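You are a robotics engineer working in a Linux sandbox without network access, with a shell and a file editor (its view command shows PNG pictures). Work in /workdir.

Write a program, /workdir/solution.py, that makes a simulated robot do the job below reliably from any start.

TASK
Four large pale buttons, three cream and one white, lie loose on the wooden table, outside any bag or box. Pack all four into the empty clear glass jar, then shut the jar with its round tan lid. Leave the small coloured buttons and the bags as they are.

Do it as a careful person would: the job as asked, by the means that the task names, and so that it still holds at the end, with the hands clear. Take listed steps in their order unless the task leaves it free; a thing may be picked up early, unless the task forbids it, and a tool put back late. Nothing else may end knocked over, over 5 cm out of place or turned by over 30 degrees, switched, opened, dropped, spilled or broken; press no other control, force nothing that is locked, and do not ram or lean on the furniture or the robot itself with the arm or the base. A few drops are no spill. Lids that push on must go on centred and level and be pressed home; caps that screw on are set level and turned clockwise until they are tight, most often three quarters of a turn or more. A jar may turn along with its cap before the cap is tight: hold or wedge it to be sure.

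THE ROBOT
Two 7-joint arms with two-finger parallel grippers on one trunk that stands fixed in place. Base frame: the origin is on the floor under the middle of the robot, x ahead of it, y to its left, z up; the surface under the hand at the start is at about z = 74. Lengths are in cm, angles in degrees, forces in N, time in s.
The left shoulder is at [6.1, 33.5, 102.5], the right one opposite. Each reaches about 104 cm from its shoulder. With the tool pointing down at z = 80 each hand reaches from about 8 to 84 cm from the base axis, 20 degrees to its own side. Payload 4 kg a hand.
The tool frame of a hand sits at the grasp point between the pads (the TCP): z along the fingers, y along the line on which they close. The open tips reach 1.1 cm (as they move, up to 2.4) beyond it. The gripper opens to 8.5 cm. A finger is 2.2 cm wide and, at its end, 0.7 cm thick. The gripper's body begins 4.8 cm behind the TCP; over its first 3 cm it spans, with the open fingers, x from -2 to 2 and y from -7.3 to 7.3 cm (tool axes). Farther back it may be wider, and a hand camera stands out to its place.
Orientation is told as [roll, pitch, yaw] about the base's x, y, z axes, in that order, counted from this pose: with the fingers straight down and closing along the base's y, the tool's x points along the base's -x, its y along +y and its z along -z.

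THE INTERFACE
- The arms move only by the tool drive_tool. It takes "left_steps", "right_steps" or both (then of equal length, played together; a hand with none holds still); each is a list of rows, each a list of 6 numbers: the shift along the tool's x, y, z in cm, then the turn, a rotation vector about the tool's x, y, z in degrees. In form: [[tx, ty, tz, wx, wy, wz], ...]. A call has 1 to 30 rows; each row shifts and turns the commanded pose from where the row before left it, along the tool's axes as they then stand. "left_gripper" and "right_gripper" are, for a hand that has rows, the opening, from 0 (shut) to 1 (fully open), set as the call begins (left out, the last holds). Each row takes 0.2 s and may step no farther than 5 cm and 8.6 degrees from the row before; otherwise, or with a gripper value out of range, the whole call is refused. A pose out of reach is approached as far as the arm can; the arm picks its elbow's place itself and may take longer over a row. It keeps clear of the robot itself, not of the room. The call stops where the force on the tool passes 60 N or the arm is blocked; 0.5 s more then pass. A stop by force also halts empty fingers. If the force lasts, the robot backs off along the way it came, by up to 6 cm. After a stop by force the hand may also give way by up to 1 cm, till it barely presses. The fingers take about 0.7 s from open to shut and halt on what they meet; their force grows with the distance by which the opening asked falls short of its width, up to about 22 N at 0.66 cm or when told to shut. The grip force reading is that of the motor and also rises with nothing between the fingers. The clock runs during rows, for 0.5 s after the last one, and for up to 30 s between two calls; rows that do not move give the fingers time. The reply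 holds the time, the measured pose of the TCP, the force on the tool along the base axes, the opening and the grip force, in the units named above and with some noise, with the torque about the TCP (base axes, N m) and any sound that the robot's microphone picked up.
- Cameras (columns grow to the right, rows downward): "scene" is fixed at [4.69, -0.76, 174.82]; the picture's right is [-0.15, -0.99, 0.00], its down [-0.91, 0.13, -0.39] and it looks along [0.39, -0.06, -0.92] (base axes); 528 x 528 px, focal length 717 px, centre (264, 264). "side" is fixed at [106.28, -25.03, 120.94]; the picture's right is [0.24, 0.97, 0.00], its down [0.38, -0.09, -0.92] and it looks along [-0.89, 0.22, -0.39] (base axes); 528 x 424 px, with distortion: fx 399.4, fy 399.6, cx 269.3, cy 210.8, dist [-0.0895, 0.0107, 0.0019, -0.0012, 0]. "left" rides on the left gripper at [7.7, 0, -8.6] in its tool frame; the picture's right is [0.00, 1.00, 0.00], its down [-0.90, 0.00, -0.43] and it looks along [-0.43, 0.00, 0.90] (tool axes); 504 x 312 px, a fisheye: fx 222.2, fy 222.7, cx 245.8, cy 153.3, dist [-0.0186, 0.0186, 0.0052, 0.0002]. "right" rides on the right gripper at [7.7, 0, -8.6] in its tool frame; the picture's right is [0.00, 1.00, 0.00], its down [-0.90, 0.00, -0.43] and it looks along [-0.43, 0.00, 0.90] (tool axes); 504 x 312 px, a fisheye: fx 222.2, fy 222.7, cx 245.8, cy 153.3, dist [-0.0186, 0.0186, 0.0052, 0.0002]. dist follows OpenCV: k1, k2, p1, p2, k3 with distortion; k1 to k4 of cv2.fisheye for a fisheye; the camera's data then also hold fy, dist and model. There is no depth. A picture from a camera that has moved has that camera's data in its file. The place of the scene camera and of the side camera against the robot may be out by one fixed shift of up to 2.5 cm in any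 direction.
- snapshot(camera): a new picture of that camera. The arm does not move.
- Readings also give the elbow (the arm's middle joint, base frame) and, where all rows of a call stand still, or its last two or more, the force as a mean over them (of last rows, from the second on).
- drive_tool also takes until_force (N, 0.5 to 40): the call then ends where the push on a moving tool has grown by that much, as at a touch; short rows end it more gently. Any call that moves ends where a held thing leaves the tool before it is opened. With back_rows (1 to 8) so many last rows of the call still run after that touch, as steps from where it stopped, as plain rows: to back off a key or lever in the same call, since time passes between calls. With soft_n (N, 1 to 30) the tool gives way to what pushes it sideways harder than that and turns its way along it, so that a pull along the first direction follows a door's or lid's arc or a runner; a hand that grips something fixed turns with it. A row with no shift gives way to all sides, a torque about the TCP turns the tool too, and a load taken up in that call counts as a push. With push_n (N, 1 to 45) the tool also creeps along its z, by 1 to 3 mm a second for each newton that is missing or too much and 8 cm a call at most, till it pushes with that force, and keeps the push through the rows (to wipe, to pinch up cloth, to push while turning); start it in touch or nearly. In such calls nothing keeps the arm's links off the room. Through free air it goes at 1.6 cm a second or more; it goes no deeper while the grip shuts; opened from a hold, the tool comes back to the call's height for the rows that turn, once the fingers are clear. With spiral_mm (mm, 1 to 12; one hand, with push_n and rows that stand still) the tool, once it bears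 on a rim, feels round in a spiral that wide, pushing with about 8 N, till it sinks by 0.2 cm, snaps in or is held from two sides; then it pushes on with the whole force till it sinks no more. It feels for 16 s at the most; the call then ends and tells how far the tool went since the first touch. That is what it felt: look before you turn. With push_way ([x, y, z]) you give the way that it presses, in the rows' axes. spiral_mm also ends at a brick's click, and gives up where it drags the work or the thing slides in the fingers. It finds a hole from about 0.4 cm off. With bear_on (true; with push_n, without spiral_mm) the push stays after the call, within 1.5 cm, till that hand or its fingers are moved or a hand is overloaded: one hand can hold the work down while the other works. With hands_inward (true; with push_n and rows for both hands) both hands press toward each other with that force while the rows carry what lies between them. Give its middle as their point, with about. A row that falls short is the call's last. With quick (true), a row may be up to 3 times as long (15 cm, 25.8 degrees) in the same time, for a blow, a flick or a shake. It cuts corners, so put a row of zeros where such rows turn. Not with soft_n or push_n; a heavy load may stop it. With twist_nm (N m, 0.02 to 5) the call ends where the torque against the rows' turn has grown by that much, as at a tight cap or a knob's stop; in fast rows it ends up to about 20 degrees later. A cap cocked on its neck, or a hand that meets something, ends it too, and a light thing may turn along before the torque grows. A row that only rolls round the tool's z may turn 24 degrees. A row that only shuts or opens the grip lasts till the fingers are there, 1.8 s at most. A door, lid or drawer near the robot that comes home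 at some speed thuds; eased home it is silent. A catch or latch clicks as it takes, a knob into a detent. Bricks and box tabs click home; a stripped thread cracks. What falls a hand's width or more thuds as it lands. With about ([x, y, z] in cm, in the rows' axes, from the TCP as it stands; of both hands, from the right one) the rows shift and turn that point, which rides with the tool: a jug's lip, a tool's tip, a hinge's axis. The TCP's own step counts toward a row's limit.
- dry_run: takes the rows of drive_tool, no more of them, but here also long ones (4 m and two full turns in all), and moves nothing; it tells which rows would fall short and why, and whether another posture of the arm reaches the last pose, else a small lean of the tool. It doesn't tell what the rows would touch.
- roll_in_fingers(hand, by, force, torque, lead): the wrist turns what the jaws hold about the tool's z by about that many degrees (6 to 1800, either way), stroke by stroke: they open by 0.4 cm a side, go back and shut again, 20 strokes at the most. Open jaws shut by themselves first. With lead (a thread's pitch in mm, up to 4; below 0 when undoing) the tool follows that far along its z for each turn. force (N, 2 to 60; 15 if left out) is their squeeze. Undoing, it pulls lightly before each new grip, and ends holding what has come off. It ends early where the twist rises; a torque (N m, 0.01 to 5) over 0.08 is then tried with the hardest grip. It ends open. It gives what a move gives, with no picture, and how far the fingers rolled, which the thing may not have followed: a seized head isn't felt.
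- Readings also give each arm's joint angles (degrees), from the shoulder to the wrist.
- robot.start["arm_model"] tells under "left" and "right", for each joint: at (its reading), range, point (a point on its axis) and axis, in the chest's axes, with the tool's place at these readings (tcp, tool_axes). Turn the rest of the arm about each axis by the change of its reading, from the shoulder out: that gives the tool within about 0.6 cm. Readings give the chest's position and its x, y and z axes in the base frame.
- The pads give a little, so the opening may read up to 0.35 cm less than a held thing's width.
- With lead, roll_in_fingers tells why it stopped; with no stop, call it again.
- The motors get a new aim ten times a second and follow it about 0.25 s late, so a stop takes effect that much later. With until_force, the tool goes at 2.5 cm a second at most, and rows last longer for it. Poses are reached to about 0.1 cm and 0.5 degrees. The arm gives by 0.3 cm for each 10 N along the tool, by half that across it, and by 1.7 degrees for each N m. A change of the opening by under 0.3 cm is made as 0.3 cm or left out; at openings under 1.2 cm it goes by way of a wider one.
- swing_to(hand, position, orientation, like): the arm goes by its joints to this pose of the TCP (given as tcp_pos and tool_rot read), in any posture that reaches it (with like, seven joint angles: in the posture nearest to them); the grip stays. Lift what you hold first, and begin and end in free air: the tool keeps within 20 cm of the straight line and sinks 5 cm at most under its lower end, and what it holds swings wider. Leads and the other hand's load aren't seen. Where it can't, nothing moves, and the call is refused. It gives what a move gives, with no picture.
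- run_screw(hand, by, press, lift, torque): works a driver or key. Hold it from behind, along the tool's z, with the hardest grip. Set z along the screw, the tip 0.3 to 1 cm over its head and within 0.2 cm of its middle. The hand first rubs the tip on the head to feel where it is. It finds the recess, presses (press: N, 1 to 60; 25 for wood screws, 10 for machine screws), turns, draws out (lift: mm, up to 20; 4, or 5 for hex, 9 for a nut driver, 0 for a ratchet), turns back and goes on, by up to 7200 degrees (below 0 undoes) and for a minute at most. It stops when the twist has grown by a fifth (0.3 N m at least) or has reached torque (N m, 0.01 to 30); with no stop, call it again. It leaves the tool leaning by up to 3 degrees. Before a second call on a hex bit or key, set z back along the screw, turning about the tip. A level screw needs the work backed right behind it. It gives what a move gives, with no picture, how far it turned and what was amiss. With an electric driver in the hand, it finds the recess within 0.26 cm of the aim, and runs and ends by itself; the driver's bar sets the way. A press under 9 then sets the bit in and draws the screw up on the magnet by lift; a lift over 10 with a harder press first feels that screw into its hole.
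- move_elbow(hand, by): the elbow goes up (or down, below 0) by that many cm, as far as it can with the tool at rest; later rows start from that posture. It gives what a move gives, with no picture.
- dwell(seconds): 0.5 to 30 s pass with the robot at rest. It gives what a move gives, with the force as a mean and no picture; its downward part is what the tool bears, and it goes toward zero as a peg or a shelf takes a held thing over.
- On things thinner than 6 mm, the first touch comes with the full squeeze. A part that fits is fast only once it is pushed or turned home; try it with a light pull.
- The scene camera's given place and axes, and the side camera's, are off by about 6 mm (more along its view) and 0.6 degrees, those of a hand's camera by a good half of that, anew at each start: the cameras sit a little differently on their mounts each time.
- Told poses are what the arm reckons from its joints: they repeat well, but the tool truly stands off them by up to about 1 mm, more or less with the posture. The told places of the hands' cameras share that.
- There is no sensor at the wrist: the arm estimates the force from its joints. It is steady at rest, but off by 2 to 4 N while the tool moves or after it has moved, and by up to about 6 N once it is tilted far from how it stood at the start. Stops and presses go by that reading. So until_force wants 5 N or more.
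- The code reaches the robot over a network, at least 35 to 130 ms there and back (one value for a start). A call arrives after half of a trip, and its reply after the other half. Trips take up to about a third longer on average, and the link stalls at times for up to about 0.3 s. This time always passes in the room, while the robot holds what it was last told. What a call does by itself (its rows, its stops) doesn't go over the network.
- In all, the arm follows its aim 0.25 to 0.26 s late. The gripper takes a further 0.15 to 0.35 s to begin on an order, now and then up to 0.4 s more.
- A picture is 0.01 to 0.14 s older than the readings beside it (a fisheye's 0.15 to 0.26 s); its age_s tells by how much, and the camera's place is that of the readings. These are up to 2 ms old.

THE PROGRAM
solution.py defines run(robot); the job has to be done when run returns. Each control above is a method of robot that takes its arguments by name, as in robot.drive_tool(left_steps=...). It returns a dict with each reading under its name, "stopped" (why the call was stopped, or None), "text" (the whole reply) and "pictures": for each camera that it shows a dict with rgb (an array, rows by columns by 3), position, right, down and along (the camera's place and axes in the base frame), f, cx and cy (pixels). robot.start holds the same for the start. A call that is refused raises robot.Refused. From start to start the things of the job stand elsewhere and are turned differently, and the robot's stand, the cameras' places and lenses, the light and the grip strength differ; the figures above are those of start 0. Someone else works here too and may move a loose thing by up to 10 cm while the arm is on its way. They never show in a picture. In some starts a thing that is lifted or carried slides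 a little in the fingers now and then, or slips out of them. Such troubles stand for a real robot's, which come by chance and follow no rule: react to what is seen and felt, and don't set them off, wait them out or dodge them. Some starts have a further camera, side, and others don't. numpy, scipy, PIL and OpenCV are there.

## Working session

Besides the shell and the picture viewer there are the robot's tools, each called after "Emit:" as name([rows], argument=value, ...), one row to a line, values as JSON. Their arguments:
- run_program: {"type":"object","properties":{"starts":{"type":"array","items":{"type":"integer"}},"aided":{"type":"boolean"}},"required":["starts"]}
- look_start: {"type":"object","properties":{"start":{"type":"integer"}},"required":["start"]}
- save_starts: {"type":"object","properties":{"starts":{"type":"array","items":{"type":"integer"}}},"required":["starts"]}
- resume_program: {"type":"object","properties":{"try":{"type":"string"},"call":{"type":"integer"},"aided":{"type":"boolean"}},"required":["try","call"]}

Start 0 reads:
time: 0.0
left_tcp_pos: [43.61, 14.84, 112.89]
left_tool_rot: [0.0, -0.2, 0.0]
left_contact_force: [0.0, 0.0, 0.0]
left_torque: [0.0, 0.0, 0.0]
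left_opening: 8.53
left_gripper_force: 0.0
left_joint angles: [7.8, 15.9, -25.4, 74.2, 6.9, 91.3, 147.9]
left_elbow: [17.3, 32.1, 143.0]
right_tcp_pos: [45.03, -30.5, 110.05]
right_tool_rot: [0.0, 0.0, 0.0]
right_contact_force: [0.0, 0.0, 0.0]
right_torque: [0.0, 0.0, 0.0]
right_opening: 8.53
right_gripper_force: 0.1
right_joint angles: [-46.6, 30.6, -84.1, 83.0, 30.4, 92.9, 145.2]
right_elbow: [19.61, -48.89, 139.01]
chest position: [0.01, -0.0, 102.47]
chest axes: [[1.0, 0.0004, 0.0], [-0.0004, 1.0, 0.0], [0.0, 0.0, 1.0]]
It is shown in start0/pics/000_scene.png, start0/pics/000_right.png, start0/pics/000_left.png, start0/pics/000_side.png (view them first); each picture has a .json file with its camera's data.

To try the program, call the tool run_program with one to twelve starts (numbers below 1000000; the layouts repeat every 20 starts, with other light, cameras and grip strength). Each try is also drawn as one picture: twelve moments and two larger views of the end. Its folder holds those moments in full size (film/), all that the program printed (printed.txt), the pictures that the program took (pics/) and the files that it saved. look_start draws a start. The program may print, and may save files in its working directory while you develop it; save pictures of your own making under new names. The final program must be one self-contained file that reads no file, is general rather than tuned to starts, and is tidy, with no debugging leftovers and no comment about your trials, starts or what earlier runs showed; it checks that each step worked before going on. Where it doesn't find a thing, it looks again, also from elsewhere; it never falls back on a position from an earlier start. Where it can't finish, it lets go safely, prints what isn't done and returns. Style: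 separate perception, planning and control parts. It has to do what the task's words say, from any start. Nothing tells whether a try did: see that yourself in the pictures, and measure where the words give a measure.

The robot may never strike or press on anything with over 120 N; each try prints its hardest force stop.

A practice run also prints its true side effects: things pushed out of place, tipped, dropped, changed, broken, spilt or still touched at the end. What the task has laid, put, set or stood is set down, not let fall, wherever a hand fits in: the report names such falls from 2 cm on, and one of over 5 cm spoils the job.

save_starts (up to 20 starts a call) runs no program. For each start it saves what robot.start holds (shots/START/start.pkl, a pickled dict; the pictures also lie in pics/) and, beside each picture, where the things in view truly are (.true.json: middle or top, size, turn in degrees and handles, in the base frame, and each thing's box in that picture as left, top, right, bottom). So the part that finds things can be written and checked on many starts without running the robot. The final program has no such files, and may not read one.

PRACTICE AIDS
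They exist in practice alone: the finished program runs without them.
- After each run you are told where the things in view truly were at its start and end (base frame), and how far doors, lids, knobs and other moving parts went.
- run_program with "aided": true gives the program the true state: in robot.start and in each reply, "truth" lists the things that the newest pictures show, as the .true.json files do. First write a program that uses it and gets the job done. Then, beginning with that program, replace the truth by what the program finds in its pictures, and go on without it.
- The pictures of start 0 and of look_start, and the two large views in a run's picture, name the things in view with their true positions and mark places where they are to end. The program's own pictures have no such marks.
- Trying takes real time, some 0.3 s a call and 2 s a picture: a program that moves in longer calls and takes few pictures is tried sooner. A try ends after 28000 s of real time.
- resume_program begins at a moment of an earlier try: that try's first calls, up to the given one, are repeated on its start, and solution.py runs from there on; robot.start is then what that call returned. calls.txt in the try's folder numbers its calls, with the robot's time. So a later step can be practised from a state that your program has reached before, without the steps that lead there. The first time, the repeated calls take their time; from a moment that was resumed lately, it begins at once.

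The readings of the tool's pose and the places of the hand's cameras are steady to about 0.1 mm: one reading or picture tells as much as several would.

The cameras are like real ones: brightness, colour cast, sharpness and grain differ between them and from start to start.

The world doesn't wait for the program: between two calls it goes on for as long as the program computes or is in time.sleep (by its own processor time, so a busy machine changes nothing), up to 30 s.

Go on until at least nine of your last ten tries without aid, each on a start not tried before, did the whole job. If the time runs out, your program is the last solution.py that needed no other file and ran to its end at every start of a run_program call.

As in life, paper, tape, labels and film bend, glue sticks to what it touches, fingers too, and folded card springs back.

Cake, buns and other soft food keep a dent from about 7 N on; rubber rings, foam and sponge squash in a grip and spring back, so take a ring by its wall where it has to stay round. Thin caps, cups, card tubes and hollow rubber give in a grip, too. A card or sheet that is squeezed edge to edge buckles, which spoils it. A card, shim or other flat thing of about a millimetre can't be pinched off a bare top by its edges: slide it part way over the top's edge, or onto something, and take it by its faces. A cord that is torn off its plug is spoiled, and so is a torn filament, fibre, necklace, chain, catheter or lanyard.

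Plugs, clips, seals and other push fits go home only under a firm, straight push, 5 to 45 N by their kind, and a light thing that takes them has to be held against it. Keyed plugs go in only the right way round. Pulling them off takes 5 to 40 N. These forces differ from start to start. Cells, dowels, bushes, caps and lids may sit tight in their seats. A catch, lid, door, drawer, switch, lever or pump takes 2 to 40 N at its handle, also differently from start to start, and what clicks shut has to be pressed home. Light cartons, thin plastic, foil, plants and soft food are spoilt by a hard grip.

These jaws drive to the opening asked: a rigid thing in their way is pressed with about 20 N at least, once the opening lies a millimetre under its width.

```bash
cd /workdir; ls -laR . | head -50; cat start0/pics/*.json; nproc; free -g; python3 -c "import cv2,scipy,numpy;print(cv2.__version__,scipy.__version__,numpy.__version__)"; pip list 2>/dev/null
```

```text
.:
total 16
drwxr-xr-x  4 agent agent 4096 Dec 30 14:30 .
drwxr-xr-x 22 root  root  4096 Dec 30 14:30 ..
drwxr-xr-x  2 agent agent 4096 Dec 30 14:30 pics
drwxr-xr-x  3 agent agent 4096 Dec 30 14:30 start0

./pics:
total 8
drwxr-xr-x 2 agent agent 4096 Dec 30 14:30 .
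drwxr-xr-x 4 agent agent 4096 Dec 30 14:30 ..

./start0:
total 12
drwxr-xr-x 3 agent agent 4096 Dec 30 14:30 .
drwxr-xr-x 4 agent agent 4096 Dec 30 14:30 ..
drwxr-xr-x 2 agent agent 4096 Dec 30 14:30 pics

./start0/pics:
total 1272
drwxr-xr-x 2 agent agent   4096 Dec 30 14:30 .
drwxr-xr-x 3 agent agent   4096 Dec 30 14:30 ..
-rw-r--r-- 1 agent agent    267 Jan  1  1970 000_left.json
-rw-r--r-- 1 agent agent 252045 Jan  1  1970 000_left.png
-rw-r--r-- 1 agent agent    270 Jan  1  1970 000_right.json
-rw-r--r-- 1 agent agent 234554 Jan  1  1970 000_right.png
-rw-r--r-- 1 agent agent    195 Jan  1  1970 000_scene.json
-rw-r--r-- 1 agent agent 489235 Jan  1  1970 000_scene.png
-rw-r--r-- 1 agent agent    276 Jan  1  1970 000_side.json
-rw-r--r-- 1 agent agent 294853 Jan  1  1970 000_side.png
{"position": [35.84, 15.0, 121.56], "right": [-0.0011, 1.0, 0.0002], "down": [0.9008, 0.001, 0.4341], "along": [0.4341, 0.0007, -0.9008], "f": 222.2, "cx": 245.8, "cy": 153.3, "fy": 222.7, "dist": [-0.0186, 0.0186, 0.0052, 0.0002], "model": "fisheye", "age_s": 0.179}{"position": [37.41, -30.63, 118.61], "right": [-0.0015, 1.0, 0.0005], "down": [0.9018, 0.0011, 0.4322], "along": [0.4322, 0.0011, -0.9018], "f": 222.2, "cx": 245.8, "cy": 153.3, "fy": 222.7, "dist": [-0.0186, 0.0186, 0.0052, 0.0002], "model": "fisheye", "age_s": 0.178}{"position": [4.69, -0.76, 174.82], "right": [-0.1456, -0.9893, 0.0], "down": [-0.9099, 0.1339, -0.3926], "along": [0.3884, -0.0572, -0.9197], "f": 717.3, "cx": 264.0, "cy": 264.0, "age_s": 0.03}{"position": [106.28, -25.03, 120.94], "right": [0.2416, 0.9704, 0.0], "down": [0.3758, -0.0936, -0.9219], "along": [-0.8946, 0.2228, -0.3873], "f": 399.4, "cx": 269.3, "cy": 210.8, "fy": 399.6, "dist": [-0.0895, 0.0107, 0.0019, -0.0012, 0], "model": "radial", "age_s":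 0.028}2
               total        used        free      shared  buff/cache   available
Mem:               3           0           3           0           0           3
Swap:              0           0           0
4.12.0 1.16.1 2.3.5
```

View /workdir/start0/pics/000_scene.png

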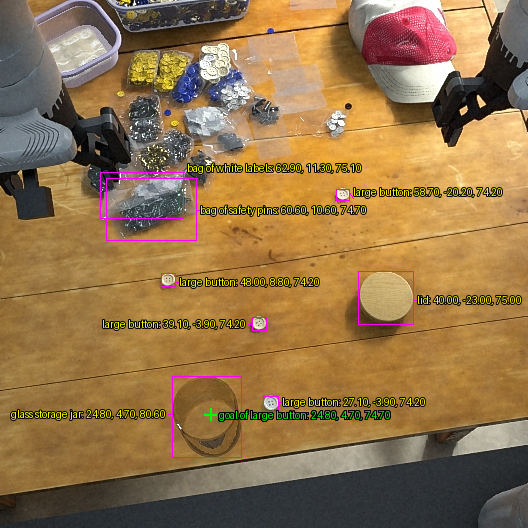

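View /workdir/start0/pics/000_right.png

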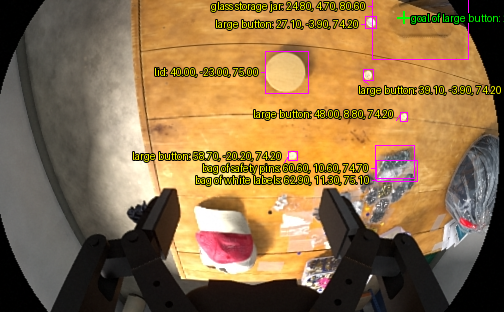

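View /workdir/start0/pics/000_left.png

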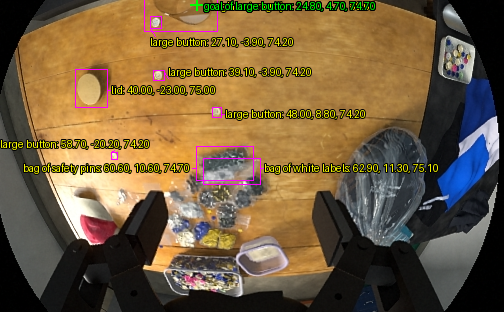

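View /workdir/start0/pics/000_side.png

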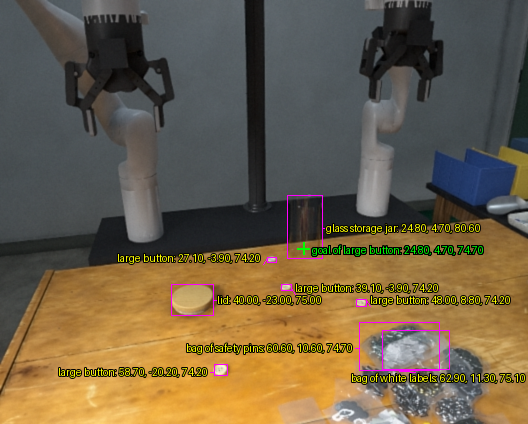

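Emit:
save_starts(starts=[0,1,2,3,4,5,6,7,8,9,10,11,12,13,14,15,16,17,18,19])

```text
shots/0: start.pkl, pics/000_scene.true.json, pics/000_right.true.json, pics/000_left.true.json, pics/000_side.true.json
shots/1: start.pkl, pics/000_scene.true.json, pics/000_right.true.json, pics/000_left.true.json, pics/000_side.true.json
shots/2: start.pkl, pics/000_scene.true.json, pics/000_right.true.json, pics/000_left.true.json, pics/000_side.true.json
shots/3: start.pkl, pics/000_scene.true.json, pics/000_right.true.json, pics/000_left.true.json, pics/000_side.true.json
shots/4: start.pkl, pics/000_scene.true.json, pics/000_right.true.json, pics/000_left.true.json, pics/000_side.true.json
shots/5: start.pkl, pics/000_scene.true.json, pics/000_right.true.json, pics/000_left.true.json, pics/000_side.true.json
shots/6: start.pkl, pics/000_scene.true.json, pics/000_right.true.json, pics/000_left.true.json, pics/000_side.true.json
shots/7: start.pkl, pics/000_scene.true.json, pics/000_right.true.json, pics/000_left.true.json, pics/000_side.true.json
shots/8: start.pkl, pics/000_scene.true.json, pics/000_right.true.json, pics/000_left.true.json, pics/000_side.true.json
shots/9: start.pkl, pics/000_scene.true.json, pics/000_right.true.json, pics/000_left.true.json, pics/000_side.true.json
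shots/10: start.pkl, pics/000_scene.true.json, pics/000_right.true.json, pics/000_left.true.json, pics/000_side.true.json
shots/11: start.pkl, pics/000_scene.true.json, pics/000_right.true.json, pics/000_left.true.json, pics/000_side.true.json
shots/12: start.pkl, pics/000_scene.true.json, pics/000_right.true.json, pics/000_left.true.json, pics/000_side.true.json
shots/13: start.pkl, pics/000_scene.true.json, pics/000_right.true.json, pics/000_left.true.json, pics/000_side.true.json
shots/14: start.pkl, pics/000_scene.true.json, pics/000_right.true.json, pics/000_left.true.json, pics/000_side.true.json
shots/15: start.pkl, pics/000_scene.true.json, pics/000_right.true.json, pics/000_left.true.json, pics/000_side.true.json
shots/16: start.pkl, pics/000_scene.true.json, pics/000_right.true.json, pics/000_left.true.json, pics/000_side.true.json
shots/17: start.pkl, pics/000_scene.true.json, pics/000_right.true.json, pics/000_left.true.json, pics/000_side.true.json
shots/18: start.pkl, pics/000_scene.true.json, pics/000_right.true.json, pics/000_left.true.json, pics/000_side.true.json
shots/19: start.pkl, pics/000_scene.true.json, pics/000_right.true.json, pics/000_left.true.json, pics/000_side.true.json
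```

```bash
cd /workdir; ls -R shots/0 shots/1; cat shots/0/pics/000_scene.true.json; echo; python3 -c "
import pickle,numpy as np
s=pickle.load(open('shots/0/start.pkl','rb'))
for k,v in s.items():
    if k=='pictures':
        for c,p in v.items(): print(c,{a:(b.shape if hasattr(b,'shape') and b.ndim>1 else b) for a,b in p.items()})
    else: print(k,repr(v))
"
```

```text
shots/0:
pics
start.pkl

shots/0/pics:
000_left.json
000_left.png
000_left.true.json
000_right.json
000_right.png
000_right.true.json
000_scene.json
000_scene.png
000_scene.true.json
000_side.json
000_side.png
000_side.true.json

shots/1:
pics
start.pkl

shots/1/pics:
000_left.json
000_left.png
000_left.true.json
000_right.json
000_right.png
000_right.true.json
000_scene.json
000_scene.png
000_scene.true.json
000_side.json
000_side.png
000_side.true.json
{"time_s": 0.0, "things": [{"name": "large button", "centre": [58.7, -20.2, 74.2], "size": [2.1, 2.0, 0.4], "yaw": 89.0, "tilt": 0, "foot_top_z": [74.0, 74.4], "box": [336, 189, 349, 200]}, {"name": "glass storage jar", "centre": [24.8, 4.7, 80.6], "size": [8.0, 8.0, 13.1], "yaw": 65.0, "tilt": 0, "foot_top_z": [74.0, 87.1], "box": [172, 376, 241, 457]}, {"name": "large button", "centre": [27.1, -3.9, 74.2], "size": [2.1, 2.0, 0.4], "yaw": -175.0, "tilt": 0, "foot_top_z": [74.0, 74.4], "box": [263, 396, 278, 411]}, {"name": "large button", "centre": [48.0, 8.8, 74.2], "size": [2.1, 2.0, 0.4], "yaw": -97.0, "tilt": 0, "foot_top_z": [74.0, 74.4], "box": [161, 273, 175, 286]}, {"name": "large button", "centre": [39.1, -3.9, 74.2], "size": [2.1, 2.0, 0.4], "yaw": -152.0, "tilt": 0, "foot_top_z": [74.0, 74.4], "box": [252, 317, 266, 330]}, {"name": "lid", "centre": [40.0, -23.0, 75.0], "size": [8.0, 8.0, 2.0], "yaw": 90.0, "tilt": 0, "foot_top_z": [74.0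, 76.0], "box": [358, 271, 413, 324]}, {"name": "bag of safety pins", "centre": [60.6, 10.6, 74.7], "size": [14.4, 9.4, 1.4], "yaw": 90.0, "tilt": 0, "foot_top_z": [74.0, 75.4], "box": [106, 178, 196, 240]}, {"name": "bag of white labels", "centre": [62.9, 11.3, 75.1], "size": [14.7, 7.0, 2.3], "yaw": 90.0, "tilt": 1, "foot_top_z": [73.9, 76.4], "box": [100, 172, 183, 218]}]}
stopped None
text 'time: 0.0\nleft_tcp_pos: [43.61, 14.84, 112.89]\nleft_tool_rot: [0.0, -0.2, 0.0]\nleft_contact_force: [0.0, 0.0, 0.0]\nleft_torque: [0.0, 0.0, 0.0]\nleft_opening: 8.53\nleft_gripper_force: 0.0\nleft_joint angles: [7.8, 15.9, -25.4, 74.2, 6.9, 91.3, 147.9]\nleft_elbow: [17.3, 32.1, 143.0]\nright_tcp_pos: [45.03, -30.5, 110.05]\nright_tool_rot: [0.0, 0.0, 0.0]\nright_contact_force: [0.0, 0.0, 0.0]\nright_torque: [0.0, 0.0, 0.0]\nright_opening: 8.53\nright_gripper_force: 0.1\nright_joint angles: [-46.6, 30.6, -84.1, 83.0, 30.4, 92.9, 145.2]\nright_elbow: [19.61, -48.89, 139.01]\nchest position: [0.01, -0.0, 102.47]\nchest axes: [[1.0, 0.0004, 0.0], [-0.0004, 1.0, 0.0], [0.0, 0.0, 1.0]]'
time 0.0
left_tcp_pos [43.61, 14.84, 112.89]
left_tool_rot [0.0, -0.2, 0.0]
left_contact_force [0.0, 0.0, 0.0]
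left_torque [0.0, 0.0, 0.0]
left_opening 8.53
left_gripper_force 0.0
left_joint angles [7.8, 15.9, -25.4, 74.2, 6.9, 91.3, 147.9]
left_elbow [17.3, 32.1, 143.0]
right_tcp_pos [45.03, -30.5, 110.05]
right_tool_rot [0.0, 0.0, 0.0]
right_contact_force [0.0, 0.0, 0.0]
right_torque [0.0, 0.0, 0.0]
right_opening 8.53
right_gripper_force 0.1
right_joint angles [-46.6, 30.6, -84.1, 83.0, 30.4, 92.9, 145.2]
right_elbow [19.61, -48.89, 139.01]
chest position [0.01, -0.0, 102.47]
chest axes [[1.0, 0.0004, 0.0], [-0.0004, 1.0, 0.0], [0.0, 0.0, 1.0]]
scene {'position': array([  4.69,  -0.76, 174.82]), 'right': array([-0.1456, -0.9893,  0.    ]), 'down': array([-0.9099,  0.1339, -0.3926]), 'along': array([ 0.3884, -0.0572, -0.9197]), 'f': 717.3, 'cx': 264.0, 'cy': 264.0, 'age_s': 0.03, 'rgb': (528, 528, 3)}
right {'position': array([ 37.41, -30.63, 118.61]), 'right': array([-1.5e-03,  1.0e+00,  5.0e-04]), 'down': array([0.9018, 0.0011, 0.4322]), 'along': array([ 0.4322,  0.0011, -0.9018]), 'f': 222.2, 'cx': 245.8, 'cy': 153.3, 'fy': 222.7, 'dist': array([-0.0186,  0.0186,  0.0052,  0.0002]), 'model': 'fisheye', 'age_s': 0.178, 'rgb': (312, 504, 3)}
left {'position': array([ 35.84,  15.  , 121.56]), 'right': array([-1.1e-03,  1.0e+00,  2.0e-04]), 'down': array([0.9008, 0.001 , 0.4341]), 'along': array([ 4.341e-01,  7.000e-04, -9.008e-01]), 'f': 222.2, 'cx': 245.8, 'cy': 153.3, 'fy': 222.7, 'dist': array([-0.0186,  0.0186,  0.0052,  0.0002]), 'model': 'fisheye', 'age_s': 0.179, 'rgb': (312, 504, 3)}
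side {'position': array([106.28, -25.03, 120.94]), 'right': array([0.2416, 0.9704, 0.    ]), 'down': array([ 0.3758, -0.0936, -0.9219]), 'along': array([-0.8946,  0.2228, -0.3873]), 'f': 399.4, 'cx': 269.3, 'cy': 210.8, 'fy': 399.6, 'dist': array([-0.0895,  0.0107,  0.0019, -0.0012,  0.    ]), 'model': 'radial', 'age_s': 0.028, 'rgb': (424, 528, 3)}
arm_model {'left': {'at': [7.75, 15.94, -25.37, 74.15, 6.86, 91.25, 147.91], 'range': [[-175.0, 175.0], [-126.0, 126.0], [-175.0, 175.0], [2.0, 145.0], [-175.0, 175.0], [-117.0, 117.0], [-175.0, 175.0]], 'point': [[6.0, 33.0, -12.84], [6.07, 33.53, 0.0], [11.88, 33.38, 20.23], [17.27, 32.07, 40.53], [34.58, 20.46, 41.11], [43.54, 14.82, 41.36], [43.58, 14.81, 24.62]], 'axis': [[0.0, 0.0, -1.0], [0.1349, 0.9909, 0.0], [0.2721, -0.0371, 0.9616], [0.5301, 0.8397, -0.1176], [0.8469, -0.5313, 0.0239], [0.5314, 0.8471, 0.0019], [0.0027, 0.0005, -1.0]], 'slides': [False, False, False, False, False, False, False], 'tcp': [43.62, 14.82, 10.41], 'tool_axes': [[-1.0, 0.0001, -0.0027], [0.0001, 1.0, 0.0005], [0.0027, 0.0005, -1.0]]}, 'right': {'at': [-46.6, 30.59, -84.1, 83.04, 30.45, 92.94, 145.2], 'range': [[-175.0, 175.0], [-126.0, 126.0], [-175.0, 175.0], [2.0, 145.0], [-175.0, 175.0], [-117.0, 117.0], [-175.0, 175.0]], 'point': [[6.0, -33.0, -12.84], [5.61, -33.37, 0.0], [12.5, -41.59, 18.11], [19.53, -48.92, 36.54], [36.3, -36.6, 37.96], [44.97, -30.55, 38.51], [44.98, -30.52, 21.77]], 'axis': [[0.0, 0.0, 1.0], [0.7265, 0.6871, 0.0], [-0.3497, 0.3698, -0.8608], [-0.5137, 0.6927, 0.5062], [-0.82, -0.5699, -0.0524], [-0.5707, 0.8212, 0.0003], [-0.0008, -0.0009, 1.0]], 'slides': [False, False, False, False, False, False, False], 'tcp': [44.99, -30.51, 7.56], 'tool_axes': [[-1.0, 0.0001, -0.0008], [0.0001, 1.0, 0.0009], [0.0008, 0.0009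, -1.0]]}}
```

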